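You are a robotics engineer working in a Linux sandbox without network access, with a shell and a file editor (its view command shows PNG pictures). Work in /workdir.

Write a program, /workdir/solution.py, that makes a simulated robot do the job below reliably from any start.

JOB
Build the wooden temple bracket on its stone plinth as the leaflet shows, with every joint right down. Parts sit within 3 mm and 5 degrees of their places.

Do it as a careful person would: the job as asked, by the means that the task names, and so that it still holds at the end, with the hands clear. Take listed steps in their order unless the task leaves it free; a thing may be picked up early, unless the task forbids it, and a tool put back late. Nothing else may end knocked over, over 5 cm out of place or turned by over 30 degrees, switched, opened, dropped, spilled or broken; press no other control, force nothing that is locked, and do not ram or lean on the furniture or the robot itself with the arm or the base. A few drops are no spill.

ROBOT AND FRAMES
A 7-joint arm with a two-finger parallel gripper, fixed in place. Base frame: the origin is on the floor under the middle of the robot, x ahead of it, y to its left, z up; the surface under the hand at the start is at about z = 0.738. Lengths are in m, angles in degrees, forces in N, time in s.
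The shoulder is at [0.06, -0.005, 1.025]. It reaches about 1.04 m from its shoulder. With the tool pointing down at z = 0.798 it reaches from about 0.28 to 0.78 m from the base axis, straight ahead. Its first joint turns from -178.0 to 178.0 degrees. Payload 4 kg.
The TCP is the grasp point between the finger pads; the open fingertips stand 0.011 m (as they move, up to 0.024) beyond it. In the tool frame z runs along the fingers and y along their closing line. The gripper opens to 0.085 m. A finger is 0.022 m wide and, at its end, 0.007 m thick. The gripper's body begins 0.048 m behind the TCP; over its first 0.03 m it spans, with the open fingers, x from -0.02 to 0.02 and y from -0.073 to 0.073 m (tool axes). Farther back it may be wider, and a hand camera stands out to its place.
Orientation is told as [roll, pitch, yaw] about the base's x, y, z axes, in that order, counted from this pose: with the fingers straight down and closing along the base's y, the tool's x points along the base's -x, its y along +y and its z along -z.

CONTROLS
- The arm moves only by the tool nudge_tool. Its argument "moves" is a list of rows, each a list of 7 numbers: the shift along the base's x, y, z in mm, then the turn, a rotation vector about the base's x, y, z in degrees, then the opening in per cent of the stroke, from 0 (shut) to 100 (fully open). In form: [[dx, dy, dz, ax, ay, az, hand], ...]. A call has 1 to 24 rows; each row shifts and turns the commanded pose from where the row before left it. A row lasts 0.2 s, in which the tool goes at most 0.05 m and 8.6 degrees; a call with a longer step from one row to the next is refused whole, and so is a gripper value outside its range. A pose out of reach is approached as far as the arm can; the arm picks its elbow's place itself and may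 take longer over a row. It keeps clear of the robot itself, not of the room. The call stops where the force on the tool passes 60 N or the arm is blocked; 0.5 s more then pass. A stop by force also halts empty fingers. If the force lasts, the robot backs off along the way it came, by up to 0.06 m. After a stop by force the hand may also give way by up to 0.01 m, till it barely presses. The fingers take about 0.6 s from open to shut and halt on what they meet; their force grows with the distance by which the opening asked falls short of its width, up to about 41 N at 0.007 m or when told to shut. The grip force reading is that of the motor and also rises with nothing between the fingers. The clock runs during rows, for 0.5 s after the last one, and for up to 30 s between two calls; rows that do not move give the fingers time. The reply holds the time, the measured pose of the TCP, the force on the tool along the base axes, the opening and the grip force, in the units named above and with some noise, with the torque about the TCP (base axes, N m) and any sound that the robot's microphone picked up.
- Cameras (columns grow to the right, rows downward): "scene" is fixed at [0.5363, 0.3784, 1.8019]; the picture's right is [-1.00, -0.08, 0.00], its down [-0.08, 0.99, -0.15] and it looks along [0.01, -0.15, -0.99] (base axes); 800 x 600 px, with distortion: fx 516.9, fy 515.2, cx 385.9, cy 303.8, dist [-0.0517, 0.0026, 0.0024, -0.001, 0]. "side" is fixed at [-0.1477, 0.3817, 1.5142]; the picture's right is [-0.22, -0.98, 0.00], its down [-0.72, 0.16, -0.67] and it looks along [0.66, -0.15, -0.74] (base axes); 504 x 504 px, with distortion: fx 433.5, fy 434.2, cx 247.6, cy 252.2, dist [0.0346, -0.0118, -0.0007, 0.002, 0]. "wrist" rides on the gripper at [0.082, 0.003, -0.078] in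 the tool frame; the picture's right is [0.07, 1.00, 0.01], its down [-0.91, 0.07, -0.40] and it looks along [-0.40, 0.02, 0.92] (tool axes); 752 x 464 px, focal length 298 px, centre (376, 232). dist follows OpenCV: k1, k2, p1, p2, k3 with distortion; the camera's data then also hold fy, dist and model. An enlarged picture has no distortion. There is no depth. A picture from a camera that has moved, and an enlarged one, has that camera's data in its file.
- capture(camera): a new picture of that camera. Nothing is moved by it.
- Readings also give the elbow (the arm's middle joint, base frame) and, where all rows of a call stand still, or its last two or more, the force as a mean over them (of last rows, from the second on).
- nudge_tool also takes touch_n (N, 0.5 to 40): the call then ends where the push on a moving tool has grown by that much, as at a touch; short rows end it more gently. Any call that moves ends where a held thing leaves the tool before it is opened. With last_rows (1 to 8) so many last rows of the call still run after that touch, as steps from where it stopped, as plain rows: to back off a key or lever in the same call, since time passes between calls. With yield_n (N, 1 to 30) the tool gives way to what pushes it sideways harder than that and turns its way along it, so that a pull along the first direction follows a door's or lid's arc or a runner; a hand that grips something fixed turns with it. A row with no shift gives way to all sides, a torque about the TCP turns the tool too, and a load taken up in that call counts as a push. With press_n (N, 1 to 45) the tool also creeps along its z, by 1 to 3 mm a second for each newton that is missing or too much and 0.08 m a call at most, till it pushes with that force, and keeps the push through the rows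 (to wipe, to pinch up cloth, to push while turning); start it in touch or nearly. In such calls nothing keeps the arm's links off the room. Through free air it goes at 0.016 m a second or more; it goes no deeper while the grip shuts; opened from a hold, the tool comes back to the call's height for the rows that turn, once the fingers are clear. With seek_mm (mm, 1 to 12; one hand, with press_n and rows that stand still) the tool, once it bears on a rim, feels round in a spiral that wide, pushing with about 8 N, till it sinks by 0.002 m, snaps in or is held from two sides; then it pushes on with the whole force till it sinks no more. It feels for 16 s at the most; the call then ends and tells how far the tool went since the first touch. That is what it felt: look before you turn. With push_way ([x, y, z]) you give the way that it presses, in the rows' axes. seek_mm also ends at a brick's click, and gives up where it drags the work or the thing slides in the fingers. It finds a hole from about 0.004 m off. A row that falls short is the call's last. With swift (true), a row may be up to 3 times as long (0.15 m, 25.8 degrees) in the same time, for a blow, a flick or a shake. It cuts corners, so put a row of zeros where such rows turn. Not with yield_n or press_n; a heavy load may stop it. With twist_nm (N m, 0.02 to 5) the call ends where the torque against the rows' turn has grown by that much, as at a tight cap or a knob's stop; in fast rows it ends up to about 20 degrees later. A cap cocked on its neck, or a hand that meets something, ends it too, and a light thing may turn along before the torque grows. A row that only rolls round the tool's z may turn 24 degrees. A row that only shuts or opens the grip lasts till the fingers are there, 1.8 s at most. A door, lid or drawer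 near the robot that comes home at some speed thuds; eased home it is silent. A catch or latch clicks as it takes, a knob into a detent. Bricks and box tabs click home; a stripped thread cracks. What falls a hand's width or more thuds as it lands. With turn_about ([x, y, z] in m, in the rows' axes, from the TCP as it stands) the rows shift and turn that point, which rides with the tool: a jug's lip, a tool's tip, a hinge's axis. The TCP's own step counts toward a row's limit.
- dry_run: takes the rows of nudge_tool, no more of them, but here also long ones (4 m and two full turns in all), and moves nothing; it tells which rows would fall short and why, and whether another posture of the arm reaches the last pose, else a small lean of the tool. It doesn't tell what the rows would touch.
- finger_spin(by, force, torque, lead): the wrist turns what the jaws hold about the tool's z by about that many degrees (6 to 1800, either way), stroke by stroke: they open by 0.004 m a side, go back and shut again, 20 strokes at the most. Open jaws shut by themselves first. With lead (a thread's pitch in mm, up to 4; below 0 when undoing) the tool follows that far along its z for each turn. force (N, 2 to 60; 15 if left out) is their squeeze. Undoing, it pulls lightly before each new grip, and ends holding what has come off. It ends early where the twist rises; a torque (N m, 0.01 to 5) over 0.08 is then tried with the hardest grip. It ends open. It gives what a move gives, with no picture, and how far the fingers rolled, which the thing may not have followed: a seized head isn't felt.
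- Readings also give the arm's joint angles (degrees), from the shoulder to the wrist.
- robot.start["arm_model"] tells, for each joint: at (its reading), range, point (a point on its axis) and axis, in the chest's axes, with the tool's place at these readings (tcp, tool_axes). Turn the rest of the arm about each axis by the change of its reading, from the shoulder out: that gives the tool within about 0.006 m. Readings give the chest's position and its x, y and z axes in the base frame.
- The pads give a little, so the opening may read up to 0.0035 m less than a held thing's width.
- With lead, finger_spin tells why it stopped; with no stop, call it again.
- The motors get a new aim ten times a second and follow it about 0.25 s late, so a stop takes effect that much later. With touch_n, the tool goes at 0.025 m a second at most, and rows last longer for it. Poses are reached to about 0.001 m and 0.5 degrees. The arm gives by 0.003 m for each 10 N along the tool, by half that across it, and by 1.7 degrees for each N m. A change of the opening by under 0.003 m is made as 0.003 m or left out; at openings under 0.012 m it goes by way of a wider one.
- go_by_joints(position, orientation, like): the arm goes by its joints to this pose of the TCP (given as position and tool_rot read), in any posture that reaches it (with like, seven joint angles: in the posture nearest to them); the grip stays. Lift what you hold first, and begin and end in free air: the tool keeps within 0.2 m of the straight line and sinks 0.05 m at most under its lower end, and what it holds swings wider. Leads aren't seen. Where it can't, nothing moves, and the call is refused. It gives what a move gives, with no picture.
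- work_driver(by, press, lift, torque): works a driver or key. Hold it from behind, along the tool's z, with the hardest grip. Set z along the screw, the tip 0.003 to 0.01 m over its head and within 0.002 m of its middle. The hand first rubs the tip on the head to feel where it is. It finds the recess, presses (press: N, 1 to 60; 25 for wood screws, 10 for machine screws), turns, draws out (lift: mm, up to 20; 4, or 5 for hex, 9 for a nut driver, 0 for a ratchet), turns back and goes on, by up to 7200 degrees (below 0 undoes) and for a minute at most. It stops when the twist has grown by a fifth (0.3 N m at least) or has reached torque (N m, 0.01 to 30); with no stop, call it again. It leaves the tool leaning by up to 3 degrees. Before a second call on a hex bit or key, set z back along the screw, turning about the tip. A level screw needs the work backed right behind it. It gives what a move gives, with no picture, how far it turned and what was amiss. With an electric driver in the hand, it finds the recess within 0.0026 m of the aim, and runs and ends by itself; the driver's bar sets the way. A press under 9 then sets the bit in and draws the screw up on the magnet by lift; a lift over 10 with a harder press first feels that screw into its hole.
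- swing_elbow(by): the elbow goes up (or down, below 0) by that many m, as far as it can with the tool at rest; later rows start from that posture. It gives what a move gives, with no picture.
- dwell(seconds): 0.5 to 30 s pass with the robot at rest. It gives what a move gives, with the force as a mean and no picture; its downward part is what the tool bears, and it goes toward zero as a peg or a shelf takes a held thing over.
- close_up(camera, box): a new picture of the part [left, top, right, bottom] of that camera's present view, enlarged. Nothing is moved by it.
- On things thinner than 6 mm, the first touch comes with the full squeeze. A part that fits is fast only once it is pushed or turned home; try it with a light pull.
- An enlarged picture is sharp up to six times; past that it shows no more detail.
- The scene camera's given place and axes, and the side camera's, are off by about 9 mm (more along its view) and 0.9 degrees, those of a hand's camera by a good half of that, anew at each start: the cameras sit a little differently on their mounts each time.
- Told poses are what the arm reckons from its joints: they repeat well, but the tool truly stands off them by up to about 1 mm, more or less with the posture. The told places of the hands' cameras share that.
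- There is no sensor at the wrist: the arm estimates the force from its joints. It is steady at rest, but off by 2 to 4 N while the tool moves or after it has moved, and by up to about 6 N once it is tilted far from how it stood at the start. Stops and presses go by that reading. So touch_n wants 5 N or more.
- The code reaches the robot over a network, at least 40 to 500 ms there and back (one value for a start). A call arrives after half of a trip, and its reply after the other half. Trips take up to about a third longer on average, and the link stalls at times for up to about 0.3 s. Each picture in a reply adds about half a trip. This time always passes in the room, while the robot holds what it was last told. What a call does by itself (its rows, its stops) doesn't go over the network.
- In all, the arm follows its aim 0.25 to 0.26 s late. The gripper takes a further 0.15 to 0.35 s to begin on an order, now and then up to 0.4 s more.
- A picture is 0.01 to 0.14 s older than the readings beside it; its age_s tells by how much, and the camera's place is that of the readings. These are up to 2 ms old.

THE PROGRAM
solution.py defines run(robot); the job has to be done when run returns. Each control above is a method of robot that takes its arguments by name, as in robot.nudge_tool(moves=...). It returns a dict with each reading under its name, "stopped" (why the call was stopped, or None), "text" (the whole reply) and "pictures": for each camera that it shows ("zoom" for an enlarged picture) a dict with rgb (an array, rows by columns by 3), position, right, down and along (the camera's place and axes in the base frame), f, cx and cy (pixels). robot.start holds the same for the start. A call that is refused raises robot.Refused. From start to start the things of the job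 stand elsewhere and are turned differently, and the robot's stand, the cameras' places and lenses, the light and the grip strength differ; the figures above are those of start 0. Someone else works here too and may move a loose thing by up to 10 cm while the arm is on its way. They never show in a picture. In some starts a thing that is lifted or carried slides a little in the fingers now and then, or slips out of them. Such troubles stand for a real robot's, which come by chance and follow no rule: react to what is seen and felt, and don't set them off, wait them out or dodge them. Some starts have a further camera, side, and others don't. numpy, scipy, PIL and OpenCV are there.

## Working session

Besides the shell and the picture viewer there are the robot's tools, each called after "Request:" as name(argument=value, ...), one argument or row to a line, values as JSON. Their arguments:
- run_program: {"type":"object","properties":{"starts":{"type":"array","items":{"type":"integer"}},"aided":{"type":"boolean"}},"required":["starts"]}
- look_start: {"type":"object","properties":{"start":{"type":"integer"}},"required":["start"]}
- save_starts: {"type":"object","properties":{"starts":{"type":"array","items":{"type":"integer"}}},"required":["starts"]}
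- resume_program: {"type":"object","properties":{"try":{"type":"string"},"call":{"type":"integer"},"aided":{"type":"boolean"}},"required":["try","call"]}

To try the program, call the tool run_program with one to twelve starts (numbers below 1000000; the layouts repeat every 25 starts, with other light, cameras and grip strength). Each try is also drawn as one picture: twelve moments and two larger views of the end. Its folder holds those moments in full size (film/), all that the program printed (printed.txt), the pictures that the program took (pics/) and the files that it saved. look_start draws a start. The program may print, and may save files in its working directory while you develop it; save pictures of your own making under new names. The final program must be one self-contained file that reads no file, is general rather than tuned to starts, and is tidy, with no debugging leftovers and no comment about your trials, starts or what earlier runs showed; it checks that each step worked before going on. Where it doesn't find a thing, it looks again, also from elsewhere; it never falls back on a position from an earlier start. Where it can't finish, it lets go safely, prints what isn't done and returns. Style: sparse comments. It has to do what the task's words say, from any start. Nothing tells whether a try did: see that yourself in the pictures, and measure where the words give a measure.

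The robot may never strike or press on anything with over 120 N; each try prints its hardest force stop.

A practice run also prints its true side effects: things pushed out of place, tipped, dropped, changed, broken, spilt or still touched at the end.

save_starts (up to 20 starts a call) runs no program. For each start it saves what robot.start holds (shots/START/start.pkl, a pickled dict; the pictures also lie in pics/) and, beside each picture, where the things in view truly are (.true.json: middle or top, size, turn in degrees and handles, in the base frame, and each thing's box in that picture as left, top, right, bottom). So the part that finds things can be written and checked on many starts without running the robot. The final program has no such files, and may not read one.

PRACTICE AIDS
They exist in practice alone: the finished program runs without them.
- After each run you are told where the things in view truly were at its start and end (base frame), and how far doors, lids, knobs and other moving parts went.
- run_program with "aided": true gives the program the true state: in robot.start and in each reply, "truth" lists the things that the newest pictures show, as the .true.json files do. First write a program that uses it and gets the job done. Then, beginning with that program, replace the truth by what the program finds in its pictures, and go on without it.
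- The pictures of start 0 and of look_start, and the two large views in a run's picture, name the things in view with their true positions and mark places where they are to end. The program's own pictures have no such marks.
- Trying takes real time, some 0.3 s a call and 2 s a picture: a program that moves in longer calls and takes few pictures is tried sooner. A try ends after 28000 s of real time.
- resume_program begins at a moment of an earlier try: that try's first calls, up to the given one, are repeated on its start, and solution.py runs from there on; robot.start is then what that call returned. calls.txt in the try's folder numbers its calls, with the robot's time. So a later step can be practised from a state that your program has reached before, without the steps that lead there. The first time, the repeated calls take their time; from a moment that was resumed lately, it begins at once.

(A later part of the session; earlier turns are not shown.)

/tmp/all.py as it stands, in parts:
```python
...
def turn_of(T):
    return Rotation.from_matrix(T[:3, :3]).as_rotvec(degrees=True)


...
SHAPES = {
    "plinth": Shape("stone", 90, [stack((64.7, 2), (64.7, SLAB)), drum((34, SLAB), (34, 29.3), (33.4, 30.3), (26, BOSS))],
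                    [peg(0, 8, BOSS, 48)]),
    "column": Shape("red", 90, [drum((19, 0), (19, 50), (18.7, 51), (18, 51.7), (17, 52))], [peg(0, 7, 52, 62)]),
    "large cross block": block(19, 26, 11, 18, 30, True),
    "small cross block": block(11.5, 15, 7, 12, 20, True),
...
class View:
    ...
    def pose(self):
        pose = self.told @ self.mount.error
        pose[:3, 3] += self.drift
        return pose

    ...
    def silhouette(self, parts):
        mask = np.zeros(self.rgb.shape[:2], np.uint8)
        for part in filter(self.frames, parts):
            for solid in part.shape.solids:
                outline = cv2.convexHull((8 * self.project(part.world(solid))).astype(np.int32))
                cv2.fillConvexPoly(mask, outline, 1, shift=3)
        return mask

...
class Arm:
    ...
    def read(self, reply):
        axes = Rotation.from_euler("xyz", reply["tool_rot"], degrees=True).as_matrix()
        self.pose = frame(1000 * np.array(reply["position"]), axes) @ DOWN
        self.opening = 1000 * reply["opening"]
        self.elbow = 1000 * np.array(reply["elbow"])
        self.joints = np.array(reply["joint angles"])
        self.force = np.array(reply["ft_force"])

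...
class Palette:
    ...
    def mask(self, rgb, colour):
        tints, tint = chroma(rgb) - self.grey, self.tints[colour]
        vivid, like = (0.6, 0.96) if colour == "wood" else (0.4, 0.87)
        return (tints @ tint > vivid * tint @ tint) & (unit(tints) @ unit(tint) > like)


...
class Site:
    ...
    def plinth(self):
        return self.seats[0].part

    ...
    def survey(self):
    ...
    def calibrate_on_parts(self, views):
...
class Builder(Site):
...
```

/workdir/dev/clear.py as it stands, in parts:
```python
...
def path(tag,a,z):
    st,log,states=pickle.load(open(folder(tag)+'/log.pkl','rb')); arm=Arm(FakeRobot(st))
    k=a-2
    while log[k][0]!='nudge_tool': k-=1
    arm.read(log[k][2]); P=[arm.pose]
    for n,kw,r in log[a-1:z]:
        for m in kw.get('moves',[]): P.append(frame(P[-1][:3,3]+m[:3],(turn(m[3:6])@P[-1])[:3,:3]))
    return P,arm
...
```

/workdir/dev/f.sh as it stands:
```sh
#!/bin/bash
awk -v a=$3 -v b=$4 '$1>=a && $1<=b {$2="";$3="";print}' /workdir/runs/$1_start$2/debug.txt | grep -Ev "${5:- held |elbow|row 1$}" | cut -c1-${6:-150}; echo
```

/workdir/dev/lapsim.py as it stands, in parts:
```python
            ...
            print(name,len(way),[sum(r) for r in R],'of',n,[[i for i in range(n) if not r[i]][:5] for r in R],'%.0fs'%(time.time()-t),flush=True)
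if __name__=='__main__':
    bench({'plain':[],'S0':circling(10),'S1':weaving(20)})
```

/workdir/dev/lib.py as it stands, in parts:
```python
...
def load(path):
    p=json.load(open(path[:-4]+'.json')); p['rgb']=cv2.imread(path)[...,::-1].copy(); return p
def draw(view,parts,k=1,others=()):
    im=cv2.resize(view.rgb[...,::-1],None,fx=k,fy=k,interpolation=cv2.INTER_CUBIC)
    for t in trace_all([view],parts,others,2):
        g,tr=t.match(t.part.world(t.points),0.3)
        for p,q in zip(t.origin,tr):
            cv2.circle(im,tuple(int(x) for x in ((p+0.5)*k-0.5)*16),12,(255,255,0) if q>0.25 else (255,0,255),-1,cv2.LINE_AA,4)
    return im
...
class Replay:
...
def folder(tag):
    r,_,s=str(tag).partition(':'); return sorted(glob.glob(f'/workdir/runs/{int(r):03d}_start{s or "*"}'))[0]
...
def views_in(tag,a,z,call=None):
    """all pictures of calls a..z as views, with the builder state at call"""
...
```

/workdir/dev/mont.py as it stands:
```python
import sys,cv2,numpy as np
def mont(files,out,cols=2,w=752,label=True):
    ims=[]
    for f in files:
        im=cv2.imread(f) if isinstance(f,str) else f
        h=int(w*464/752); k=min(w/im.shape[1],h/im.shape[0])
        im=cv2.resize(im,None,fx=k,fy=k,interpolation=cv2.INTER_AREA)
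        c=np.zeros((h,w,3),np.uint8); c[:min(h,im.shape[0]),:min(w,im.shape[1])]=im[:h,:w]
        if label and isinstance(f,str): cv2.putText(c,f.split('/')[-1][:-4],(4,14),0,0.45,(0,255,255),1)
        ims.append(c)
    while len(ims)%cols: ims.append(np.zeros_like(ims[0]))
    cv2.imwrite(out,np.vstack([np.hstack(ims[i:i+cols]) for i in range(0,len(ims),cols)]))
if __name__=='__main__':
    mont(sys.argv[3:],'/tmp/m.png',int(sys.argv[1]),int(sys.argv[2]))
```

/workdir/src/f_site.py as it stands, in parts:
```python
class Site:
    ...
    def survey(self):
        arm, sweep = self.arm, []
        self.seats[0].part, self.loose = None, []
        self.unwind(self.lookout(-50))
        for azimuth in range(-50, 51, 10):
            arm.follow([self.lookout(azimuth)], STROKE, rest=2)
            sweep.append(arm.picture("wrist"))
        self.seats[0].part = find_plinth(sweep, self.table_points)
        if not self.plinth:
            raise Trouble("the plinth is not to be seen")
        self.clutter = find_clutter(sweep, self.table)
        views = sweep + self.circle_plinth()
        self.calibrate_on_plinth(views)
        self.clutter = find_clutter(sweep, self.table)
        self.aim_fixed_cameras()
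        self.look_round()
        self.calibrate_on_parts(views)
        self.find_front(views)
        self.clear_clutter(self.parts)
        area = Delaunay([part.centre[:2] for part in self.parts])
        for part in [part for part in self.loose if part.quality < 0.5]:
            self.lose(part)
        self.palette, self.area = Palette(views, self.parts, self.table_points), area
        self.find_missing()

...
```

```bash
cd /workdir/dev; sed -n '/^def settle/,/^def [a-r]/p' ../src/d_find.py | head -14; cat > cal.py <<'E'
from lib import *
import sys
DEBUG=None
class Stop(Exception): pass
def snap(tag):
    """builder and views just before calibrate_on_parts"""
    f='/tmp/cal_%s.pkl'%tag.replace(':','_')
    if not os.path.exists(f):
        R=Replay(folder(tag)); b=Builder(Arm(R))
        def grab(views):
            b.arm.robot=None; del b.__dict__['calibrate_on_parts']; pickle.dump((b,views),open(f,'wb')); raise Stop
        b.calibrate_on_parts=grab
        try: b.survey()
        except Stop: pass
    b,views=pickle.load(open(f,'rb'))
    for p in b.parts: p.shape=SHAPES[p.kind]
    return b,views
def mnt(b):
    e=b.arm.mounts['wrist'].error; return np.r_[e[:3,3],turn_of(e)]
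if __name__=='__main__':
    import lib; lib.DEBUG=None
    for tag in sys.argv[1:]:
        b,views=snap(tag)
        print(tag,'before',mnt(b),b.plinth.pose[:3,3],round(b.scale,3))
        for _ in range(3):
            b.calibrate_on_parts(views)
            print('  after',mnt(b),b.plinth.pose[:3,3],round(b.scale,3),np.percentile([p.quality for p in b.loose],[0,50,100]),round(b.plinth.quality,2))
E
(python cal.py 31:52 31:38 > /tmp/a.txt 2>&1 &  python cal.py 31:48 30:44 > /tmp/b.txt 2>&1; wait); cat /tmp/a.txt /tmp/b.txt
```

```text
def settle(views, part, others, reach, size_doubt=0.0):
    """Fits a part that lies on a level top, from a rough guess; a bar may be farther off along its length."""
    along, yaw = (reach + 9, 3) if part.shape.is_bar else (reach, 15)
    search(views, loose(part, 1, 1), [along, reach, 0, 0, 0, yaw], 1.4, others)
    scale = part.scale
    fit(views, [part], [loose(part, 3, 8), ScaleFreedom([part], size_doubt)], others, rounds=(1.2, 0.6))
    part.scale = scale


def identify(plan, close_views, wanted, scale, level, known):
31:52 before [-2.52 -4.84 -6.15  0.27 -0.1  -0.26] [513.14 415.84 733.86] 0.975
  after [-2.01 -5.11 -5.49  0.24 -0.21 -0.25] [513.15 415.83 733.57] 0.974 [0.14 0.29 0.89] 0.66
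  after [-1.99 -4.8  -5.68  0.27 -0.2  -0.23] [513.12 415.83 733.76] 0.976 [0.18 0.35 0.9 ] 0.66
  after [-1.95 -4.84 -5.7   0.27 -0.21 -0.24] [513.11 415.86 733.72] 0.975 [0.17 0.36 0.93] 0.66
31:38 before [ -2.05   4.17 -10.59   0.28   0.5   -0.  ] [551.31 311.1  736.57] 1.051
  after [-0.59  3.93 -8.51  0.31  0.21  0.02] [551.24 311.39 735.41] 1.05 [0.39 0.71 0.92] 0.54
  after [-0.6   3.95 -8.49  0.31  0.21  0.02] [551.24 311.39 735.43] 1.05 [0.42 0.71 0.92] 0.54
  after [-0.6   3.94 -8.49  0.31  0.22  0.02] [551.24 311.39 735.43] 1.05 [0.42 0.71 0.92] 0.54
31:48 before [-3.93 -1.88 -2.38  0.06  0.15 -0.5 ] [506.8  310.92 742.96] 0.939
  after [-3.38 -0.   -2.4   0.33  0.04 -0.45] [506.44 310.92 744.39] 0.934 [0.28 0.65 0.85] 0.56
  after [-3.36  0.02 -2.39  0.33  0.04 -0.44] [506.43 310.92 744.43] 0.934 [0.33 0.65 0.85] 0.56
  after [-3.38  0.04 -2.42  0.33  0.04 -0.45] [506.43 310.92 744.47] 0.934 [0.32 0.65 0.85] 0.56
30:44 before [-7.58  2.37  8.93 -0.33 -0.06 -0.33] [549.78  25.46 731.69] 1.064
  after [-6.9   3.02  9.78 -0.21 -0.21 -0.25] [549.61  25.53 732.48] 1.057 [0.37 0.72 0.88] 0.67
  after [-6.88  3.06  9.75 -0.21 -0.21 -0.25] [549.62  25.54 732.52] 1.057 [0.42 0.72 0.88] 0.67
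  after [-6.88  3.06  9.74 -0.21 -0.21 -0.25] [549.62  25.54 732.53] 1.057 [0.42 0.72 0.88] 0.67
```

```bash
cd /workdir/dev; cat > t1.py <<'E'
from cal import *
import lib; lib.DEBUG=None
ims=[]
for tag in ('31:52','31:48'):
    b,views=snap(tag); b.calibrate_on_parts(views)
    print([(round(v.f,1),tuple(v.size)) for v in views[:2]], np.array([v.drift for v in views]).round(1).tolist())
    for k in (3,12):
        ims.append(draw(views[k],b.parts,1))
cv2.imwrite('/tmp/m.png',np.vstack([np.hstack(ims[:2]),np.hstack(ims[2:])]))
E
python t1.py; for s in 52 48 38 49; do python -c "
import json;p=json.load(open('/workdir/runs/031_start$s/pics/000_wrist.json'));print({k:v for k,v in p.items() if k not in('right','down','along','position')})"; done
```

```text
[(273.2, (np.int64(752), np.int64(464))), (273.2, (np.int64(752), np.int64(464)))] [[0.0, 0.0, 0.0], [0.0, 0.0, 0.0], [-0.1, -0.0, -0.0], [-0.0, -0.0, -0.0], [0.0, -0.0, -0.0], [0.1, -0.0, 0.1], [-0.1, 0.0, 0.2], [0.2, -0.1, -0.0], [-0.0, 0.3, -0.0], [-0.1, -0.1, -0.0], [0.1, -0.1, 0.0], [-0.0, 0.1, -0.2], [0.2, 0.0, -0.1], [-0.0, 0.1, 0.0], [-0.2, 0.0, 0.2], [-0.1, 0.2, -0.0], [-0.0, 0.0, -0.1], [-0.0, -0.2, -0.0], [-0.0, -0.2, 0.1]]
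[(270.6, (np.int64(752), np.int64(464))), (270.6, (np.int64(752), np.int64(464)))] [[0.0, -0.0, -0.0], [-0.0, -0.1, -0.2], [0.1, -0.1, 0.0], [0.2, 0.1, 0.1], [0.2, 0.1, 0.1], [0.1, 0.1, 0.0], [0.1, -0.2, 0.2], [0.1, 0.1, 0.2], [0.0, -0.2, 0.2], [-0.1, -0.1, 0.2], [0.1, -0.1, 0.1], [0.1, 0.1, -0.2], [-0.1, 0.1, 0.0], [-0.4, 0.1, -0.2], [-0.1, 0.2, -0.0], [-0.1, 0.3, -0.1], [-0.1, 0.0, -0.2], [-0.0, -0.0, -0.1], [-0.1, -0.1, -0.0]]
{'f': 273.2, 'cx': 376.0, 'cy': 232.0, 'age_s': 0.087}
{'f': 270.6, 'cx': 376.0, 'cy': 232.0, 'age_s': 0.039}
{'f': 284.5, 'cx': 376.0, 'cy': 232.0, 'age_s': 0.022}
{'f': 332.0, 'cx': 376.0, 'cy': 232.0, 'age_s': 0.035}
```

View /tmp/m.png

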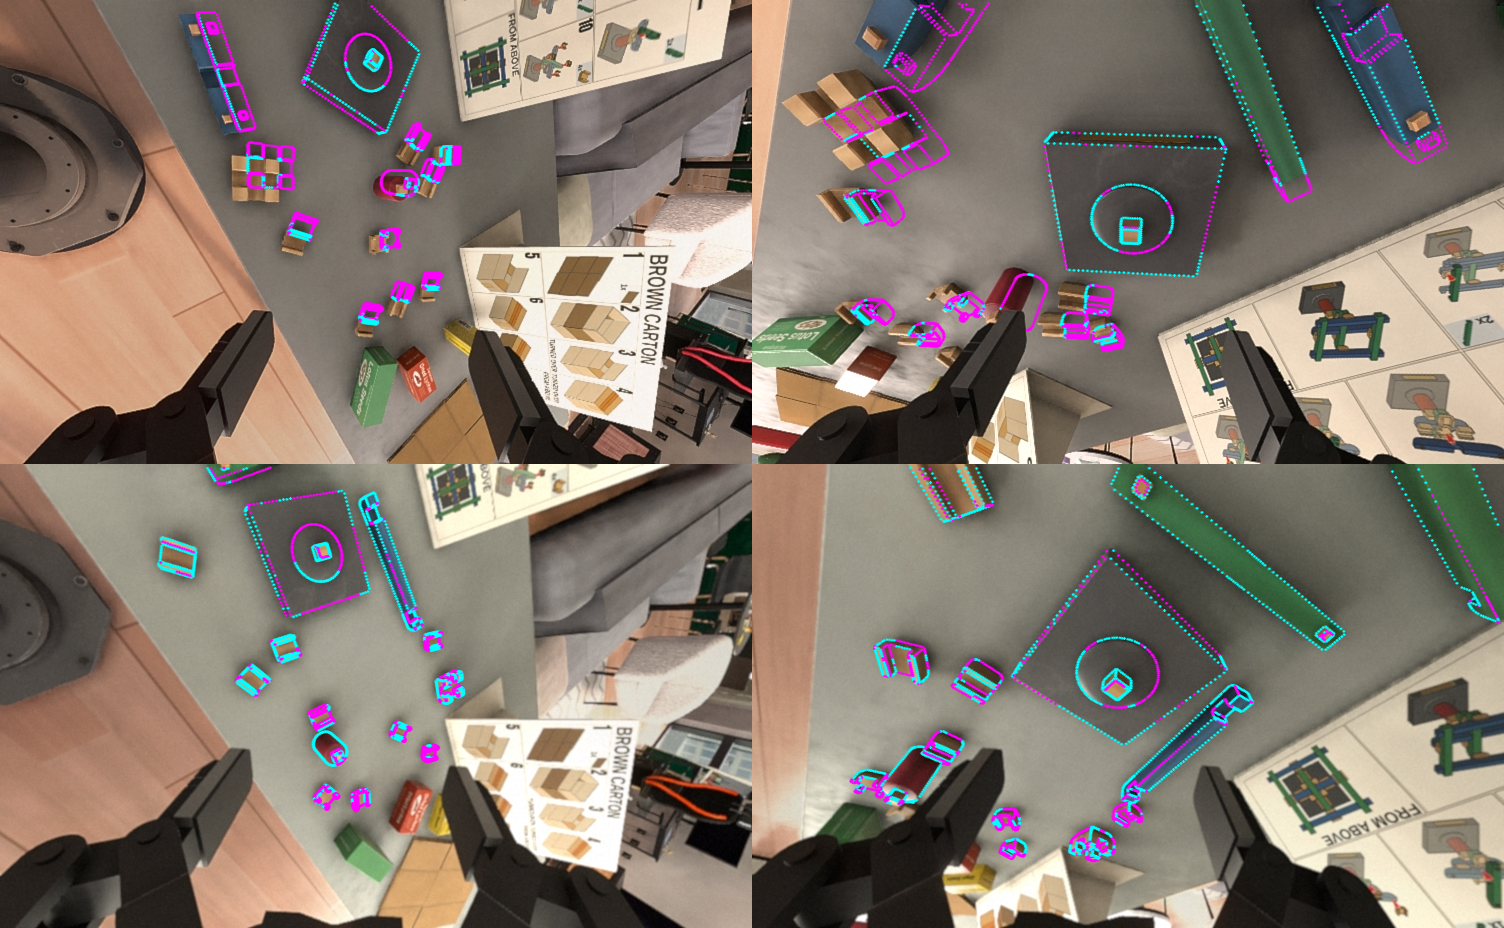

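```bash
cd /workdir; for s in 38 48; do echo "## $s"; grep -E "examine|recognise|FOUND|TROUBLE|gone|===|SEATED" runs/031_start$s/debug.txt | awk '{$2="";$3="";print}' | sed -E 's/([0-9][0-9]+)\.[0-9]*/\1/g; s/ +/ /g' | cut -c1-110 | head -48; done
```

```text
## 38
58 examine [250 441 751] (short green arm grooved block)
72 recognise 3948 ((0.13 82) (0.13 172) (0.12 84) (0.11 170) (0.11 80) (0.11 87))
72 recognise 3948 ((0.16 153) (0.14 151) (0.14 114) (0.13 59) (0.13 82) (0.13 105))
79 recognise 1318 ((0.27 61) (0.26 64) (0.25 179) (0.25 2) (0.23 84) (0.21 71))
79 recognise 1318 ((0.36 118) (0.34 119) (0.33 119) (0.32 117) (0.30 119) (0.28 120))
86 recognise 1655 ((0.10 74) (0.08 15) (0.08 100) (0.07 86) (0.06 92) (0.06 89))
86 recognise 1655 ((0.19 49) (0.14 159) (0.14 154) (0.14 83) (0.13 124) (0.13 38))
86 examine [671 67 745] (short green arm grooved block)
101 recognise 1175 ((0.70 1) (0.70 1) (0.54 178) (0.53 178) (0.48 175) (0.37 61))
101 recognise 1175 ((0.70 1) (0.70 1) (0.70 1) (0.70 1) (0.70 1) (0.70 1))
101 FOUND grooved block [672 66 746] 0.70 0.62 1.19
108 recognise 764 ((0.83 1) (0.82 1) (0.57 179) (0.57 179) (0.52 177) (0.38 62))
108 FOUND grooved block [731 169 746] 0.83 0.94 0.84
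115 recognise 1746 ((0.79 0) (0.77 0) (0.51 176) (0.48 175) (0.45 0) (0.43 61))
115 FOUND grooved block [821 118 745] 0.79 0.30 0.12
115 examine [821 118 745] (short green arm grooved block)
130 recognise 2503 ((0.85 0) (0.85 0) (0.64 179) (0.64 179) (0.52 179) (0.52 179))
130 FOUND grooved block [902 165 746] 0.85 0.26 0.43
151 recognise 7690 ((0.09 87))
151 recognise 7690 ((0.28 136) (0.27 142) (0.21 148) (0.12 13) (0.10 115) (0.10 39))
151 examine [730 170 745] (short green arm)
165 recognise 451 ((0.06 70) (0.05 100))
165 recognise 451 ((0.28 103) (0.13 102) (0.08 78) (0.06 82) (0.06 70) (0.05 106))
165 examine [904 165 745] (short green arm)
179 recognise 3791 ((0.23 137) (0.08 98) (0.07 103) (0.05 49))
179 recognise 3791 ((0.23 137) (0.09 115) (0.09 124) (0.08 98) (0.07 54) (0.07 103))
187 recognise 943 ((0.19 158) (0.06 90) (0.06 25) (0.04 86))
187 recognise 943 ((0.20 160) (0.19 158) (0.18 167) (0.14 152) (0.07 90) (0.07 45))
193 examine [835 396 749] (short green arm)
206 recognise 7614 ((0.15 175) (0.06 3) (0.06 87) (0.05 98))
206 recognise 7614 ((0.15 175) (0.14 153) (0.14 156) (0.12 134) (0.06 3) (0.06 67))
212 recognise 34737 ((0.12 156) (0.04 50) (0.04 20) (0.04 97))
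212 recognise 34737 ((0.15 133) (0.12 156) (0.09 24) (0.07 129) (0.06 117) (0.06 35))
218 recognise 555 ()
218 recognise 555 ((0.11 104) (0.10 135))
218 examine [768 496 749] (short green arm)
230 recognise 2123 ()
230 recognise 2123 ()
236 recognise 577 ((0.06 81) (0.06 79))
236 recognise 577 ((0.15 133) (0.13 146) (0.07 106) (0.06 81) (0.06 79) (0.06 131))
236 examine [551 311 761] (short green arm)
258 recognise 215 ((0.10 89) (0.08 130))
258 recognise 215 ((0.10 54) (0.10 114) (0.10 89) (0.09 74) (0.08 130))
264 recognise 500 ((0.13 95) (0.11 52))
264 recognise 500 ((0.13 104) (0.13 95) (0.11 71) (0.11 52) (0.10 55) (0.10 63))
264 === make room blue beam
264 === staging blue beam [511 424 745] 0.00 ([271 411 745] 0.00 7 10 15 [0. 0. 1.])
279 === make room blue beam
## 48
55 examine [166 397 758 ] (short green arm small cross block grooved block)
70 recognise 2601 ((0.70 0) (0.12 73) (0.11 107))
70 recognise 2601 ((0.70 1) (0.70 0) (0.70 0) (0.27 34) (0.15 125) (0.13 131))
70 FOUND short green arm [166 397 759] 0.70 0.50 0.74
70 examine [600 112 753] (small cross block grooved block)
85 recognise 1268 ((0.74 0) (0.74 0) (0.58 173) (0.56 0) (0.56 0) (0.53 174))
85 recognise 1268 ((0.75 1) (0.75 1) (0.75 1) (0.75 0) (0.74 0) (0.74 0))
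85 FOUND grooved block [599 113 754] 0.75 0.62 0.84
92 recognise 327 ((0.78 1) (0.61 1) (0.60 1) (0.46 178) (0.46 178) (0.44 178))
92 recognise 327 ((0.78 1) (0.78 1) (0.78 1) (0.78 1) (0.77 1) (0.76 1))
92 FOUND small cross block [661 -12 754] 0.78 0.66 0.54
92 recognise 538 ((0.82 1) (0.45 87) (0.43 55) (0.39 92) (0.38 57) (0.36 178))
92 FOUND grooved block [730 -10 753] 0.82 0.66 0.33
100 recognise 1048 ((0.77 0) (0.77 0) (0.52 177) (0.50 176) (0.44 0) (0.36 64))
100 recognise 1048 ((0.77 1) (0.77 0) (0.77 1) (0.77 1) (0.77 1) (0.77 1))
100 FOUND grooved block [757 126 753] 0.77 0.53 0.35
100 examine [860 102 753] (grooved block)
117 recognise 1849 ((0.76 0) (0.76 0) (0.58 175) (0.58 175) (0.43 168) (0.43 168))
117 recognise 1849 ((0.77 0) (0.76 0) (0.76 0) (0.76 0) (0.76 0) (0.76 0))
117 FOUND grooved block [858 103 754] 0.77 0.46 1.02
129 recognise 333 ((0.43 86) (0.40 94) (0.35 70) (0.34 65) (0.34 85) (0.33 84))
129 recognise 333 ((0.48 86) (0.43 86) (0.40 94) (0.38 94) (0.38 86) (0.37 86))
129 examine [760 126 753] (grooved block)
136 gone small cross block 0.50 189
143 recognise 980 ((0.85 1) (0.85 1) (0.66 2) (0.60 176) (0.57 176) (0.51 3))
143 FOUND grooved block [751 301 753] 0.85 0.72 0.25
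157 recognise 428 ((0.40 90) (0.37 172) (0.36 99) (0.35 88) (0.32 59) (0.28 94))
157 recognise 428 ((0.46 102) (0.43 99) (0.42 102) (0.41 103) (0.41 89) (0.41 95))
157 examine [733 -12 753] (small cross block)
171 recognise 1686 ((0.15 68) (0.14 69) (0.11 169) (0.11 69) (0.10 94) (0.10 47))
171 recognise 1686 ((0.15 132) (0.15 131) (0.15 132) (0.15 68) (0.15 69) (0.14 69))
178 recognise 7963 ((0.10 51) (0.08 172) (0.07 42) (0.06 69) (0.06 69) (0.06 22))
178 recognise 7963 ((0.14 128) (0.12 128) (0.12 45) (0.12 128) (0.11 129) (0.11 67))
185 recognise 2137 ((0.13 172) (0.12 165) (0.11 38) (0.10 94) (0.10 42) (0.09 2))
185 recognise 2137 ((0.18 128) (0.15 158) (0.13 128) (0.13 150) (0.13 119) (0.13 172))
185 examine [662 -13 753] (small cross block)
200 recognise 1242 ((0.14 55) (0.13 72) (0.07 70) (0.06 91) (0.06 57) (0.05 64))
200 recognise 1242 ((0.22 54) (0.18 124) (0.18 103) (0.18 124) (0.18 108) (0.16 53))
207 recognise 7640 ((0.13 68) (0.10 54) (0.05 172) (0.05 74) (0.04 98) (0.04 85))
207 recognise 7640 ((0.15 57) (0.15 108) (0.15 113) (0.14 52) (0.14 58) (0.13 68))
207 examine [751 301 753] (small cross block)
220 examine [978 150 758] (small cross block)
238 recognise 399 ((0.31 85) (0.29 75) (0.27 87) (0.25 8) (0.25 86) (0.24 64))
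238 recognise 399 ((0.32 114) (0.31 114) (0.31 116) (0.31 85) (0.30 88) (0.29 75))
238 examine [506 310 767] (small cross block)
260 recognise 697 ((0.18 27) (0.17 10) (0.16 85) (0.12 94) (0.12 82))
260 recognise 697 ((0.20 49) (0.18 27) (0.17 10) (0.16 85) (0.12 94) (0.12 82))
260 === plan column [626 72 773] (7 22 15 [-9.01 0. 50])
```

```bash
cd /workdir; sed -n '1,/^def stereo_points/p' src/d_find.py;  sed -n '/^def crowded/,$p' src/d_find.py
```

```text
HUES = {"wood": (-66, 34), "red": (-2, 30), "blue": (132, 40), "green": (-146, 34)}


def chroma(rgb):
    logs = np.log(rgb.astype(np.float32) + 8)
    return logs[..., ::2] - logs[..., 1:2]


def colour_masks(rgb, grey, least=0.16):
    red, blue = np.moveaxis(chroma(rgb) - grey, -1, 0)
    hue, vivid = heading([red, blue]), np.hypot(red, blue) > least
    return {name: vivid & (np.abs(wrap(hue - middle)) < half) for name, (middle, half) in HUES.items()}


def tinged(rgb, grey, colour):
    masks = colour_masks(rgb, grey, 0.11)
    return masks["wood"] | masks["red"] if colour in ("wood", "red") else masks[colour]


def grey_of(view, table_points):
    """The colour that the bare table has in this view."""
    points = table_points[view.shows(table_points)]
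    colours = view.sample(view.project(points)) if len(points) > 20 else view.rgb[::8, ::8].reshape(-1, 3)
    return np.median(chroma(colours), axis=0)


def fan(centre, azimuths, radii):
    return np.array([centre + apply(turn(azimuth * Z), radius * X) for azimuth in azimuths for radius in radii])


def plinths_in(view, grey, centre, reach):
    """Fits the plinth round each patch of wood that could be its tenon."""
    masks = colour_masks(cv2.GaussianBlur(view.rgb, (0, 0), 0.8), grey)
    vivid = np.any(list(masks.values()), axis=0)
    _, _, stats, middles = cv2.connectedComponentsWithStats((masks["wood"] | masks["red"]).astype(np.uint8))
    for stat, middle in zip(stats[1:], middles[1:]):
        foot = view.ground(middle, centre[2] + 42) - 42 * Z
        width, height, side = np.array([stat[2], stat[3], np.sqrt(stat[4])]) * view.pixel_size(foot + 42 * Z)
        if not 12 < side < 34 or max(width, height) > 1.8 * side or np.linalg.norm(foot - centre) > reach:
            continue
        ring = fan(foot + SLAB * Z, range(0, 360, 15), (36, 48))
        ring = view.project(ring[view.shows(ring)]).astype(int)
        if len(ring) < 36 or vivid[ring[:, 1], ring[:, 0]].mean() > 0.3:
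            continue
        trials = [Part("plinth", frame(foot) @ turn(yaw * Z), scale)
                  for yaw in range(0, 90, 15) for scale in (0.87, 0.93, 0.99, 1.05, 1.11)]
        best = max(trials, key=lambda part: search([view], loose(part, 1, 1), [3, 3, 0, 0, 0, 8], 3.0))
        fit([view], [best], [loose(best, 5, 5, 0, 0.7), ScaleFreedom([best], 0.05)], rounds=(2.5, 1.5, 0.8))
        if best.quality > 0.35:
            yield best


def find_plinth(views, table_points):
    """The plinth that most views agree on."""
    found = [part for view in views
             for part in plinths_in(view, grey_of(view, table_points), table_points.mean(0), 500)]
    backing = [sum(other.quality - 0.3 for other in found if mismatch(part, other) < 30) for part in found]
    if max(backing, default=0) < 0.5:
        return None
    leader = found[int(np.argmax(backing))]
    best = max((part for part in found if mismatch(part, leader) < 30), key=lambda part: part.quality)
    return best.at(levelled(best.pose))


def aim_camera(view, seen, true):
    """Corrects a camera's mount so that things seen at some places come to lie at their true ones."""
    pixels = view.project(seen)

    def errors(twist):
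        view.mount.error = frame(12 * twist[:3]) @ turn(0.7 * twist[3:])
        return np.r_[(view.project(true) - pixels).ravel() * view.pixel_size(true[0]), twist]

    errors(least_squares(errors, np.zeros(6), loss="soft_l1", f_scale=3).x)


def plaque_shares(plinth, views, table_points, others):
    """For each side of the plinth, how much of the plaque's place is golden; NaN for a side not seen."""
    shares = np.full(4, np.nan)
    for view, side in itertools.product(views, range(4)):
        spin = turn(90 * side * Z)
        points = plinth.world(apply(spin, box(span(30, 3), [-66], (10, 12, 14))))
        seen = view.shows(points, [plinth, *others])
        if seen.mean() > 0.3 and unit(view.eye - points.mean(0)) @ (plinth.pose @ spin)[:3, 1] < -0.2:
            golden = colour_masks(view.sample(view.project(points[seen])), grey_of(view, table_points))["wood"]
            shares[side] = np.fmax(shares[side], golden.mean())
    return shares


def laid(kind, scale, attitude, spot):
    """A part with that attitude, lying on the spot."""
    part = Part(kind, attitude, scale)
    return part.at(frame(spot - np.r_[part.centre[:2], part.corners[:, 2].min()]) @ attitude)


def widened(mask, size):
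    return cv2.dilate(mask, np.ones((size, size)))


def opened(mask, size):
    return cv2.morphologyEx(mask, cv2.MORPH_OPEN, np.ones((size, size)))


def closed(mask, size):
    return cv2.morphologyEx(mask, cv2.MORPH_CLOSE, np.ones((size, size)))


class Plan:
    """A view laid flat at one height: the patches of colour that no known part accounts for."""

    CELL = 2.0

    def __init__(self, view, grey, centre, reach, known, clutter):
        self.view, self.grey = view, grey
        self.origin, self.cells = centre - reach * (X + Y), int(2 * reach / self.CELL)
        quad = self.cells / 2 + np.float32([(-9, -9), (9, -9), (9, 9), (-9, 9)])
        self.warp = cv2.getPerspectiveTransform(quad, view.project(self.place(quad)).astype(np.float32))
        masks = colour_masks(cv2.GaussianBlur(view.rgb, (0, 0), 0.8), grey)
        masks = {colour: self.flat(mask, 0) for colour, mask in masks.items()}
        pegs, floor = widened(masks["wood"], 3), widened(opened(masks["wood"] | masks["red"], 45), 3)
        self.masks = {colour: (mask if colour == "wood" else closed(mask | pegs & closed(mask, 11), 5)) & (1 - floor)
                      for colour, mask in masks.items()}
        self.hidden = self.flat(view.silhouette([]), 1)
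        tall = clutter[clutter[:, 2] > centre[2] + 70]
        for cell in (view.ground(view.project(tall[view.shows(tall)]), centre[2]) - self.origin)[:, :2] / self.CELL:
            cv2.circle(self.hidden, cell.astype(int).tolist(), 7, 1, -1)
        self.account_for(known)

    def place(self, cells):
        return self.origin + np.asarray(cells) * self.CELL @ np.eye(2, 3)

    def flat(self, mask, outside):
        return cv2.warpPerspective(mask.astype(np.uint8), self.warp, (self.cells, self.cells), borderValue=outside,
                                   flags=cv2.WARP_INVERSE_MAP | cv2.INTER_NEAREST)

    def account_for(self, parts):
        self.hidden |= widened(self.flat(self.view.silhouette(parts), 0), 3)

    def patches(self, colour):
        mask = opened(self.masks[colour] & (1 - self.hidden), 3)
        gap, most = (7, 25000) if colour in ("blue", "green") else (1, 8000)
        labels = cv2.connectedComponents(widened(mask, gap))[1] * mask
        areas = np.bincount(labels.ravel()) * self.CELL ** 2
        return [np.argwhere(labels == k)[:, ::-1] for k in range(1, len(areas)) if 250 < areas[k] < most]

    def match(self, patch, parts):
        """Shifts each part till its outline best covers the patch; gives the scores."""
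        half = int(1.2 * parts[0].radius / self.CELL) + 5
        corner = patch.min(0) - 3 * half // 2
        size = np.ptp(patch, axis=0) + 3 * half + 1
        value = 0.55 * cv2.getRectSubPix(self.hidden, size, corner + (size - 1) / 2).astype(np.float32)
        value[tuple((patch - corner).T[::-1])] = 1
        scores = []
        for part in parts:
            shadow = self.view.ground(self.view.project(part.world(part.shape.body.corners)), self.origin[2])
            middle = (shadow.min(0) + shadow.max(0)) / 2
            outline = cv2.convexHull((8 * ((shadow - middle)[:, :2] / self.CELL + half)).astype(np.int32))
            inner = cv2.fillConvexPoly(np.zeros((2 * half + 1,) * 2, np.float32), outline, 1, shift=3)
            rim = widened(inner, 9) - inner
            table = cv2.matchTemplate(value, inner / inner.sum() - 0.4 * rim / rim.sum(), cv2.TM_CCORR)
            _, score, _, cell = cv2.minMaxLoc(table)
            part.pose = frame(self.place(corner + cell + half) - middle) @ part.pose
            scores.append(score)
        return np.array(scores)


def colours_at(views, part, spots, others):
    """The colours that the views show at some spots of a part."""
    points, colours = part.world(spots), [np.zeros((0, 3))]
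    for view in filter(lambda v: v.frames(part), views):
        seen = view.shows(points, view.near(part, [part, *others]))
        if seen.any():
            colours.append(view.sample(view.project(points[seen])))
    return np.vstack(colours)


class Palette:
    """The colours of the table and of the parts as the hand's camera shows them."""

    def __init__(self, views, parts, table_points):
        self.grey, self.tints = np.median([grey_of(view, table_points) for view in views], axis=0), {}
        for colour, (hue, _) in HUES.items():
            seen = [colours_at(views, p, p.shape.spots[0][1], parts) for p in parts if p.shape.colour == colour]
            usual = 0.5 * apply(turn(hue * Z), X)[:2]
            self.tints[colour] = np.median(chroma(np.vstack(seen)), axis=0) - self.grey if seen else usual

    def mask(self, rgb, colour):
        tints, tint = chroma(rgb) - self.grey, self.tints[colour]
        vivid, like = (0.6, 0.96) if colour == "wood" else (0.4, 0.87)
        return (tints @ tint > vivid * tint @ tint) & (unit(tints) @ unit(tint) > like)


def colour_agreement(views, grey, part, others):
    """The share of a part in sight that has its colour, for its body or its pegs, whichever is worse."""
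    hits = [tinged(colours_at(views, part, spots, others), grey, colour) for colour, spots in part.shape.spots]
    return min((hit.mean() for hit in hits if len(hit) >= 8), default=0.0)


def guesses(plan, patch, kind, scale, level):
    shape, spot = SHAPES[kind], np.r_[plan.place(patch.mean(0))[:2], level]
    period, step = (180, 3) if shape.is_bar else (30, 30) if kind == "column" else (90, 10)
    parts = [laid(kind, scale, turn(yaw * Z), spot) for yaw in range(0, period, step)]
    scores = plan.match(patch, parts)
    best = parts[scores.argmax()]
    return [best.at(best.pose @ turn(yaw * Z)) for yaw in range(0, shape.symmetry, period) if scores.max() > 0.5]


def settle(views, part, others, reach, size_doubt=0.0):
    """Fits a part that lies on a level top, from a rough guess; a bar may be farther off along its length."""
    along, yaw = (reach + 9, 3) if part.shape.is_bar else (reach, 15)
    search(views, loose(part, 1, 1), [along, reach, 0, 0, 0, yaw], 1.4, others)
    scale = part.scale
    fit(views, [part], [loose(part, 3, 8), ScaleFreedom([part], size_doubt)], others, rounds=(1.2, 0.6))
    part.scale = scale


def identify(plan, close_views, wanted, scale, level, known):
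    """Finds upright parts of the wanted kinds in a plan; close_views gives the pictures to judge a place by."""
    found, refused = [], set()
    for colour in HUES:
        kinds = [kind for kind in SHAPES if kind in wanted and SHAPES[kind].colour == colour]
        while kinds and (patches := [p for p in plan.patches(colour) if p.tobytes() not in refused]):
            patch, others = patches[0], known + found
            refused.add(patch.tobytes())
            if np.hypot(*plan.place(patch.mean(0))[:2]) > 1000:
                continue
            trials = [part for kind in kinds for part in guesses(plan, patch, kind, scale, level)]
            views = close_views(np.vstack([part.bounds for part in trials])) if trials else []
            for part in trials:
                settle(views, part, others, 5, 0.01)
                part.quality *= min(1, 0.5 + 0.7 * colour_agreement(views, plan.grey, part, others), part.evidence / 12)
            best = max(trials, key=lambda part: part.quality + 0.0003 * part.radius, default=None)
            DEBUG and DEBUG('identify', trials)
            if best and best.quality > 0.62 and not any(other.holds(best.centre) for other in others):
                found.append(best)
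                plan.account_for([best])
    return found


def lumps(views, palette, colour, centre, radius, table, known):
    """Lumps of space, on or near the table or a known part, that have this colour in all views and are new."""
    step = max(radius / 40, 2.0)
    grid = centre + np.stack(np.meshgrid(*[span(radius, step)] * 3), -1)
    points = grid.reshape(-1, 3)
    votes, coloured = np.zeros(len(points), int), []
    for view in views:
        mask = opened(palette.mask(cv2.GaussianBlur(view.rgb, (0, 0), 1.2), colour).astype(np.uint8), 3)
        unknown = mask & (1 - widened(view.silhouette(known), 5))
        cells = tuple(np.clip(view.project(points) + 1.5, 0, view.size + 1).astype(int).T[::-1])
        votes += np.pad(unknown, 1)[cells]
        coloured.append(np.pad(widened(mask, 3), 1)[cells] > 0)
    filled = (votes >= 2) & (points[:, 2] > table + 2)
    aloft = filled & (points[:, 2] > table + 60)
    filled[aloft] = cKDTree(np.vstack([p.world(p.shape.skin[::5]) for p in known])).query(points[aloft])[0] < 60
    for view, hits in zip(views, coloured):
        doubtful = filled & ~hits
        filled[doubtful] = ~view.shows(points[doubtful], known)
    labels, count = ndimage.label(ndimage.binary_dilation(filled.reshape(grid.shape[:3])))
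    found = [points[filled][labels.ravel()[filled] == k] for k in range(1, count + 1)]
    return [lump for lump in found if 2500 < len(lump) * step ** 3 < 1e6]


def attitudes_for(lump, kind, level):
    """Attitudes to try for a part that makes this lump: those on a level top, or the leaning ones."""
    shape = SHAPES[kind]
    if shape.is_bar:
        axis = np.linalg.eigh(np.cov(lump.T))[1][:, 2]
        lying = turn(heading(axis) * Z) @ turn(-np.degrees(np.arcsin(axis[2])) * Y)
        return [lying @ turn(roll * X) for roll in np.arange(0, 360, 22.5) if (roll % 90 == 0) == level]
    if level:
        tilts = {0: 180, 90: 30} if kind == "column" else {0: 180, 63: 90, 90: 90, 180: 180}
    else:
        tilts = {22: 45, 45: 30, 68: 22.5, 90: 22.5, 112: 22.5, 135: 30, 158: 45}
    return [turn(yaw * Z) @ turn(tilt * Y) @ turn(spin * Z) for tilt, step in tilts.items()
            for spin in np.arange(0, shape.symmetry, step) for yaw in range(0, 360 if tilt % 180 else shape.symmetry, 30)]


def recognise(views, grey, lump, kinds, scale, table, known):
    """The part that best accounts for a lump, however it lies; None if there is none."""
    results = []
    for level in (True, False):
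        trials = {}
        for kind in kinds:
            for attitude in attitudes_for(lump, kind, level):
                part = laid(kind, scale, attitude, np.r_[lump.mean(0)[:2], table])
                part.pose = raised(part.pose, max(lump[:, 2].mean() - part.centre[2] - 3, 0))
                axes, tip = frame(part.centre), 0 if level else 8
                reach, step = [6, 6, 9, tip, tip, 15], part.radius / (12 if level else 8)
                if part.shape.is_bar:
                    axes, step = frame(part.centre, attitude[:3, :3]), 3.5
                    hidden = np.clip(part.radius - np.ptp(lump @ attitude[:3, 0]) / 2, 0, 40)
                    reach = [14 + hidden, 7, 7, 0, 4, 4]
                trials[part] = search(views, Freedom([part], axes, [1] * 6), reach, step, known)
        for part in sorted(trials, key=trials.get, reverse=True)[:12 if level else 30]:
            fit(views, [part], [loose(part, 5, 10, 5, 8)], known, rounds=(2.5, 1.5, 0.8, 0.4))
            skin = part.world(part.shape.skin)
            sunk = max([table - skin[:, 2].min()] + [-np.percentile(p.shape.distance(p.local(skin)), 10) for p in known])
            part.quality *= min(1, 0.4 + 0.7 * colour_agreement(views, grey, part, known), part.evidence / 40)
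            results += [part] * bool(sunk < 3)
        results.sort(key=lambda part: -part.quality)
        DEBUG and DEBUG('recognise', len(lump), [(p.quality, round(tilt_of(p.pose))) for p in results[:6]], view=views, parts=results[:1])
        if results and results[0].quality > (0.78 if level else 0.65):
            return results[0]
    return None


def stereo_points(first, second, table):
def crowded(points):
    return points[cKDTree(points).query_ball_point(points, 25, return_length=True) >= 6]
```

```bash
cd /workdir/dev; cat > t1.py <<'E'
from lib import *
import lib; lib.DEBUG=None
b,V=views_in('31:38',58,72,264)
print(V.keys(), b.palette.grey, b.palette.tints)
ims=[]
for n,v in list(V.items())[1:4]:
    m=b.palette.mask(cv2.GaussianBlur(v.rgb,(0,0),1.2),'green'); im=v.rgb[...,::-1].copy(); a=im.copy(); a[m]=(0,255,0); a[v.silhouette(b.parts)>0]//=2
    ims.append(np.vstack([im,a]))
cv2.imwrite('/tmp/m.png',cv2.resize(np.hstack(ims),None,fx=0.62,fy=0.62))
E
python t1.py
```

```text
dict_keys([58, 60, 62, 65, 67, 69, 72]) [0.15 0.05] {'wood': array([ 0.17, -0.32], dtype=float32), 'red': array([ 0.51, -0.19], dtype=float32), 'blue': array([-0.2 ,  0.27], dtype=float32), 'green': array([-0.35, -0.19], dtype=float32)}
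```

View /tmp/m.png

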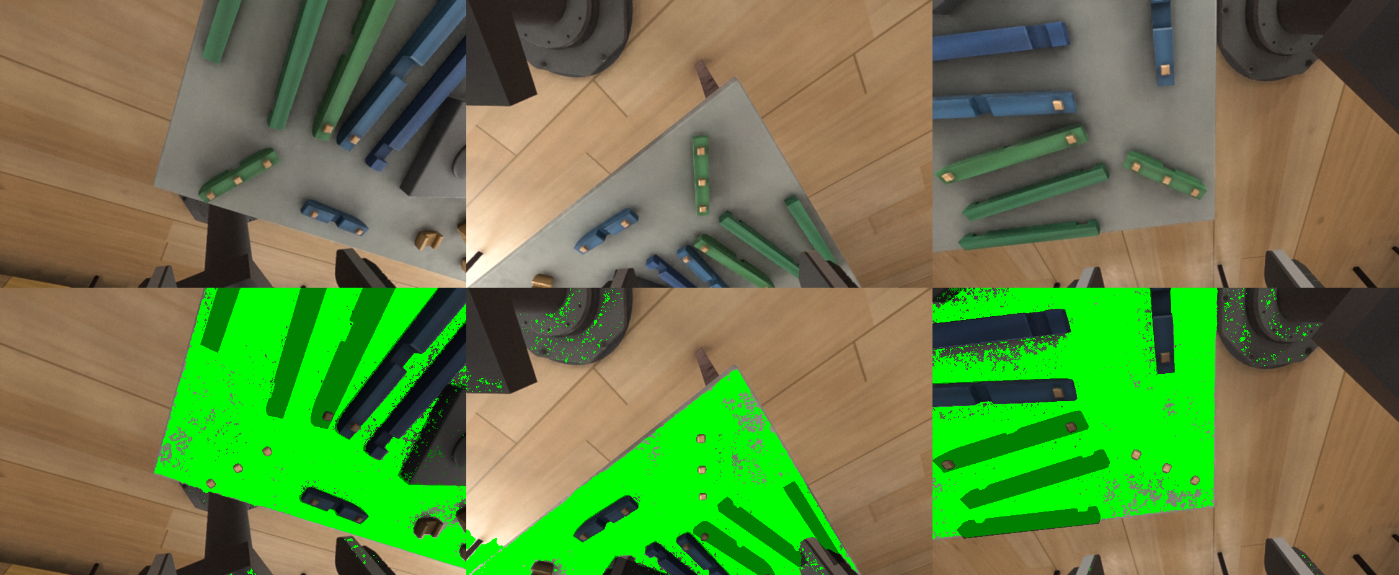

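```bash
cd /workdir; for d in runs/03*; do python3 - $d <<'E'
import sys,re,numpy as np
t=open(sys.argv[1]+'/debug.txt').read()
def st(q): return '%.2f/%.2f'%(np.percentile(q,10),np.median(q)) if len(q) else '-'
print(sys.argv[1][5:],'locate',st([float(x) for x in re.findall(r'locate .*\] (\S+)',t)]),'tower',st([float(x) for x in re.findall(r' tower \[.*\] (\S+)',t)]),'sits',st([float(x) for x in re.findall(r' sits \D+(\S+)',t)]))
E
done | paste - -; dev/f.sh 031 48 260 320 "elbow|recognise|sits" 120 | tail -22; dev/f.sh 031 48 320 900 "elbow|recognise|sits|fitted|examine" 120 | tail -32
```

```text
030_start25 locate 1.00/1.00 tower - sits -	030_start26 locate 0.90/0.98 tower 0.93/0.96 sits 0.93/0.96
030_start29 locate 0.92/0.97 tower 0.92/0.96 sits 0.95/0.97	030_start33 locate 0.92/0.96 tower 0.90/0.95 sits 0.96/0.97
030_start35 locate 0.92/0.96 tower 0.87/0.94 sits 0.91/0.96	030_start36 locate 0.94/0.96 tower 0.89/0.94 sits 0.88/0.96
030_start38 locate 0.91/0.91 tower - sits -	030_start39 locate 0.95/0.97 tower 0.92/0.96 sits 0.93/0.97
030_start40 locate 0.93/0.97 tower 0.90/0.94 sits 0.93/0.96	030_start42 locate 0.92/0.97 tower 0.91/0.97 sits 0.94/0.98
030_start43 locate 0.95/0.97 tower 0.93/0.96 sits 0.94/0.97	030_start44 locate 0.92/0.95 tower 0.85/0.92 sits 0.92/0.96
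031_start25 locate 0.94/0.97 tower 0.92/0.95 sits 0.94/0.97	031_start36 locate 0.93/0.96 tower 0.89/0.94 sits 0.91/0.96
031_start38 locate 0.42/0.92 tower 0.66/0.94 sits 0.89/0.93	031_start39 locate 0.95/0.96 tower 0.92/0.96 sits 0.93/0.96
031_start45 locate 0.93/0.99 tower 0.89/0.94 sits 0.93/0.96	031_start46 locate 0.90/0.96 tower 0.90/0.92 sits 0.90/0.95
031_start48 locate 0.57/0.96 tower 0.30/0.88 sits 0.94/0.97	031_start49 locate 0.93/0.97 tower 0.93/0.96 sits 0.95/0.97
031_start50 locate 0.87/0.97 tower 0.92/0.97 sits 0.94/0.97	031_start52 locate 0.92/0.97 tower 0.90/0.95 sits 0.92/0.96
031_start53 locate 0.91/0.97 tower 0.91/0.94 sits 0.92/0.96	031_start55 locate 0.94/0.97 tower 0.91/0.95 sits 0.88/0.97
277   === plan large cross block [832.53 241.06 758.4 ] (7 20.55 30.00 [-9.08 0. 30.87])
280   locate large cross block [ 0.99 -0.55 0.27] 0.95
284   gripped 48.40 48.57 [-0.9 2.2 -2.6]
287   held [0.52 0.34 0.33] [ 0.03 0.05 -0.07] (0.87)
287   sight ([-33.5 -0.94 25.52] [-0.14 -0.08 0.06]) F [ 0.6 -0.3 -2.9]
287   tower [ 0.17 -0.1 0. ] 0.91 (0.91)
291   held [0.01 0.11 0.1 ] [-0.01 0.2 -0.02] (0.88)
291   sight ([ 0.5 -0.09 11.93] [-0.15 -0.27 0.05]) F [ 0.3 -1.7 -1.9]
293   held [-0.04 -0. 0.03] [-0. 0.07 0. ] (0.87)
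293   sight ([ 0.05 -0.21 1.1 ] [ 0.19 -0.15 0.07]) F [-1.7 -1.2 0.6]
293   tower [0. 0. 0.] 0.00 (0.00)
296   tower [-0.25 0.31 0. ] 0.91 (0.91 0.00)
296   SEATED large cross block [0.06 0.38 0. ] 0.11
296   === plan short blue arm [278.49 329.85 758.4 ] (7 9.34 15.00 [18.74 0. 45.9 ])
298   locate short blue arm [ 0.29 -0.33 0.09] 0.93
301   gripped 16.70 16.81 [-1.8 0.8 -2.6]
303   stopped stopped in row 5: the held thing left the tool; the commanded pose is now the measured one [-2. 0.7 -3. ]
303   TROUBLE the hand was stopped on its way
304   opening 0.00 16.70 [312.6 325.1 831.7]
304   examine [342.53 324.94 806.17] (short blue arm small cross block)
320   fitted 0.67 [-0.1 0.64 0. ] ([-0.04 0.43 -0.07] [-0.02 -0.3 -0.29] [ 0.06 -0.15 -0.81]) (0.49 0.97 0.86)

335   FOUND short blue arm [305.91 358.68 753.23] 0.85 89.54 0.65
397   gone grooved block 0.46 195.25
404   !! out of reach, approached as far as the arm can: row 1
419   FOUND grooved block [599.81 113.25 754.08] 0.86 0.58 0.54
440   === staging short blue arm [305.91 358.68 752.8 ] 90.00 ([286.88 370.16 759.84] 50.00 7 6.00 0.00 [0. 0. 1.])
443   locate short blue arm [ 0.3 0.45 -0.05] 0.97
446   gripped 22.40 22.41 [-0.5 0.2 0.8]
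450   held [0.67 0.3 1. ] [ 0.05 -0.42 -0.03] (0.97)
478   FOUND short blue arm [285.54 372.54 753.44] 0.83 91.15 0.96
516   !! out of reach, approached as far as the arm can: row 1
537   gone grooved block 0.50 236.00
558   FOUND grooved block [599.69 113.51 754.21] 0.78 1.18 0.84
594   === staging short blue arm [285.54 372.54 752.8 ] 90.00 ([286.88 370.16 759.84] 50.00 7 6.00 0.00 [0. 0. 1.])
597   locate short blue arm [ 0.33 -1.04 -0. ] 0.02
598   TROUBLE the short blue arm is not where it was
627   FOUND short blue arm [292.78 311.29 753.43] 0.83 90.34 0.87
668   gone grooved block 0.47 239.50
718   === staging short blue arm [292.78 311.29 752.8 ] 90.00 ([286.88 310.16 759.84] 50.00 7 6.00 0.00 [0. 0. 1.])
721   locate short blue arm [-0.12 0.45 0.03] 0.97
724   gripped 22.40 22.41 [-1.9 -0.4 -1.5]
729   held [-0.27 0.24 -0.4 ] [ 0.03 -0.34 -0.14] (0.98)
748   !! out of reach, approached as far as the arm can: row 1
759   FOUND short blue arm [286.12 316.03 753.55] 0.77 90.65 0.99
777   !! out of reach, approached as far as the arm can: row 1
846   === staging short blue arm [286.12 316.03 752.8 ] 90.00 ([286.88 310.16 759.84] 50.00 7 6.00 0.00 [0. 0. 1.])
849   locate short blue arm [-0.15 0.24 -0.05] 0.96
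852   gripped 22.40 22.41 [-1. -0.8 -3.3]
853   via
```

```bash
cd /workdir/dev; cat > t1.py <<'E'
from lib import *
import lib; lib.DEBUG=None
b,V=views_in('31:48',186,194,260)
print(V.keys(), b.palette.grey, b.palette.tints)
ims=[]
for n,v in list(V.items())[:3]:
    m=b.palette.mask(cv2.GaussianBlur(v.rgb,(0,0),1.2),'wood'); im=draw(v,b.parts); a=v.rgb[...,::-1].copy(); a[m]=(0,255,0); a[v.silhouette(b.parts)>0]//=2
    ims.append(np.vstack([im,a])[:,100:650])
cv2.imwrite('/tmp/m.png',cv2.resize(np.hstack(ims),None,fx=0.9,fy=0.9))
E
python t1.py; grep -n "fair_match" ../src/*.py | cut -c1-170
```

```text
dict_keys([188, 190, 193]) [ 0.02 -0.1 ] {'wood': array([ 0.18, -0.2 ], dtype=float32), 'red': array([0.55, 0.06], dtype=float32), 'blue': array([-0.27,  0.25], dtype=float32), 'green': array([-0.39, -0.3 ], dtype=float32)}
../src/a_geom.py:146:        self.fair_match = 0.38 if colour == "stone" else 0.6 if self.is_bar else 0.52
../src/f_site.py:259:            if twin.evidence > 30 and twin.quality < part.shape.fair_match:
../src/f_site.py:314:            return self.sits(seat.part, views, 0.33 if self.missing() else seat.part.shape.fair_match)
../src/g_build.py:223:        amiss = any(p.quality < 0.8 * p.shape.fair_match and p.evidence > 25 for s, p in twins.items() if s in seats)
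../src/g_build.py:224:        return {} if amiss or sum(p.evidence * (p.shape.fair_match - p.quality) for p in group) > 8 else twins
```

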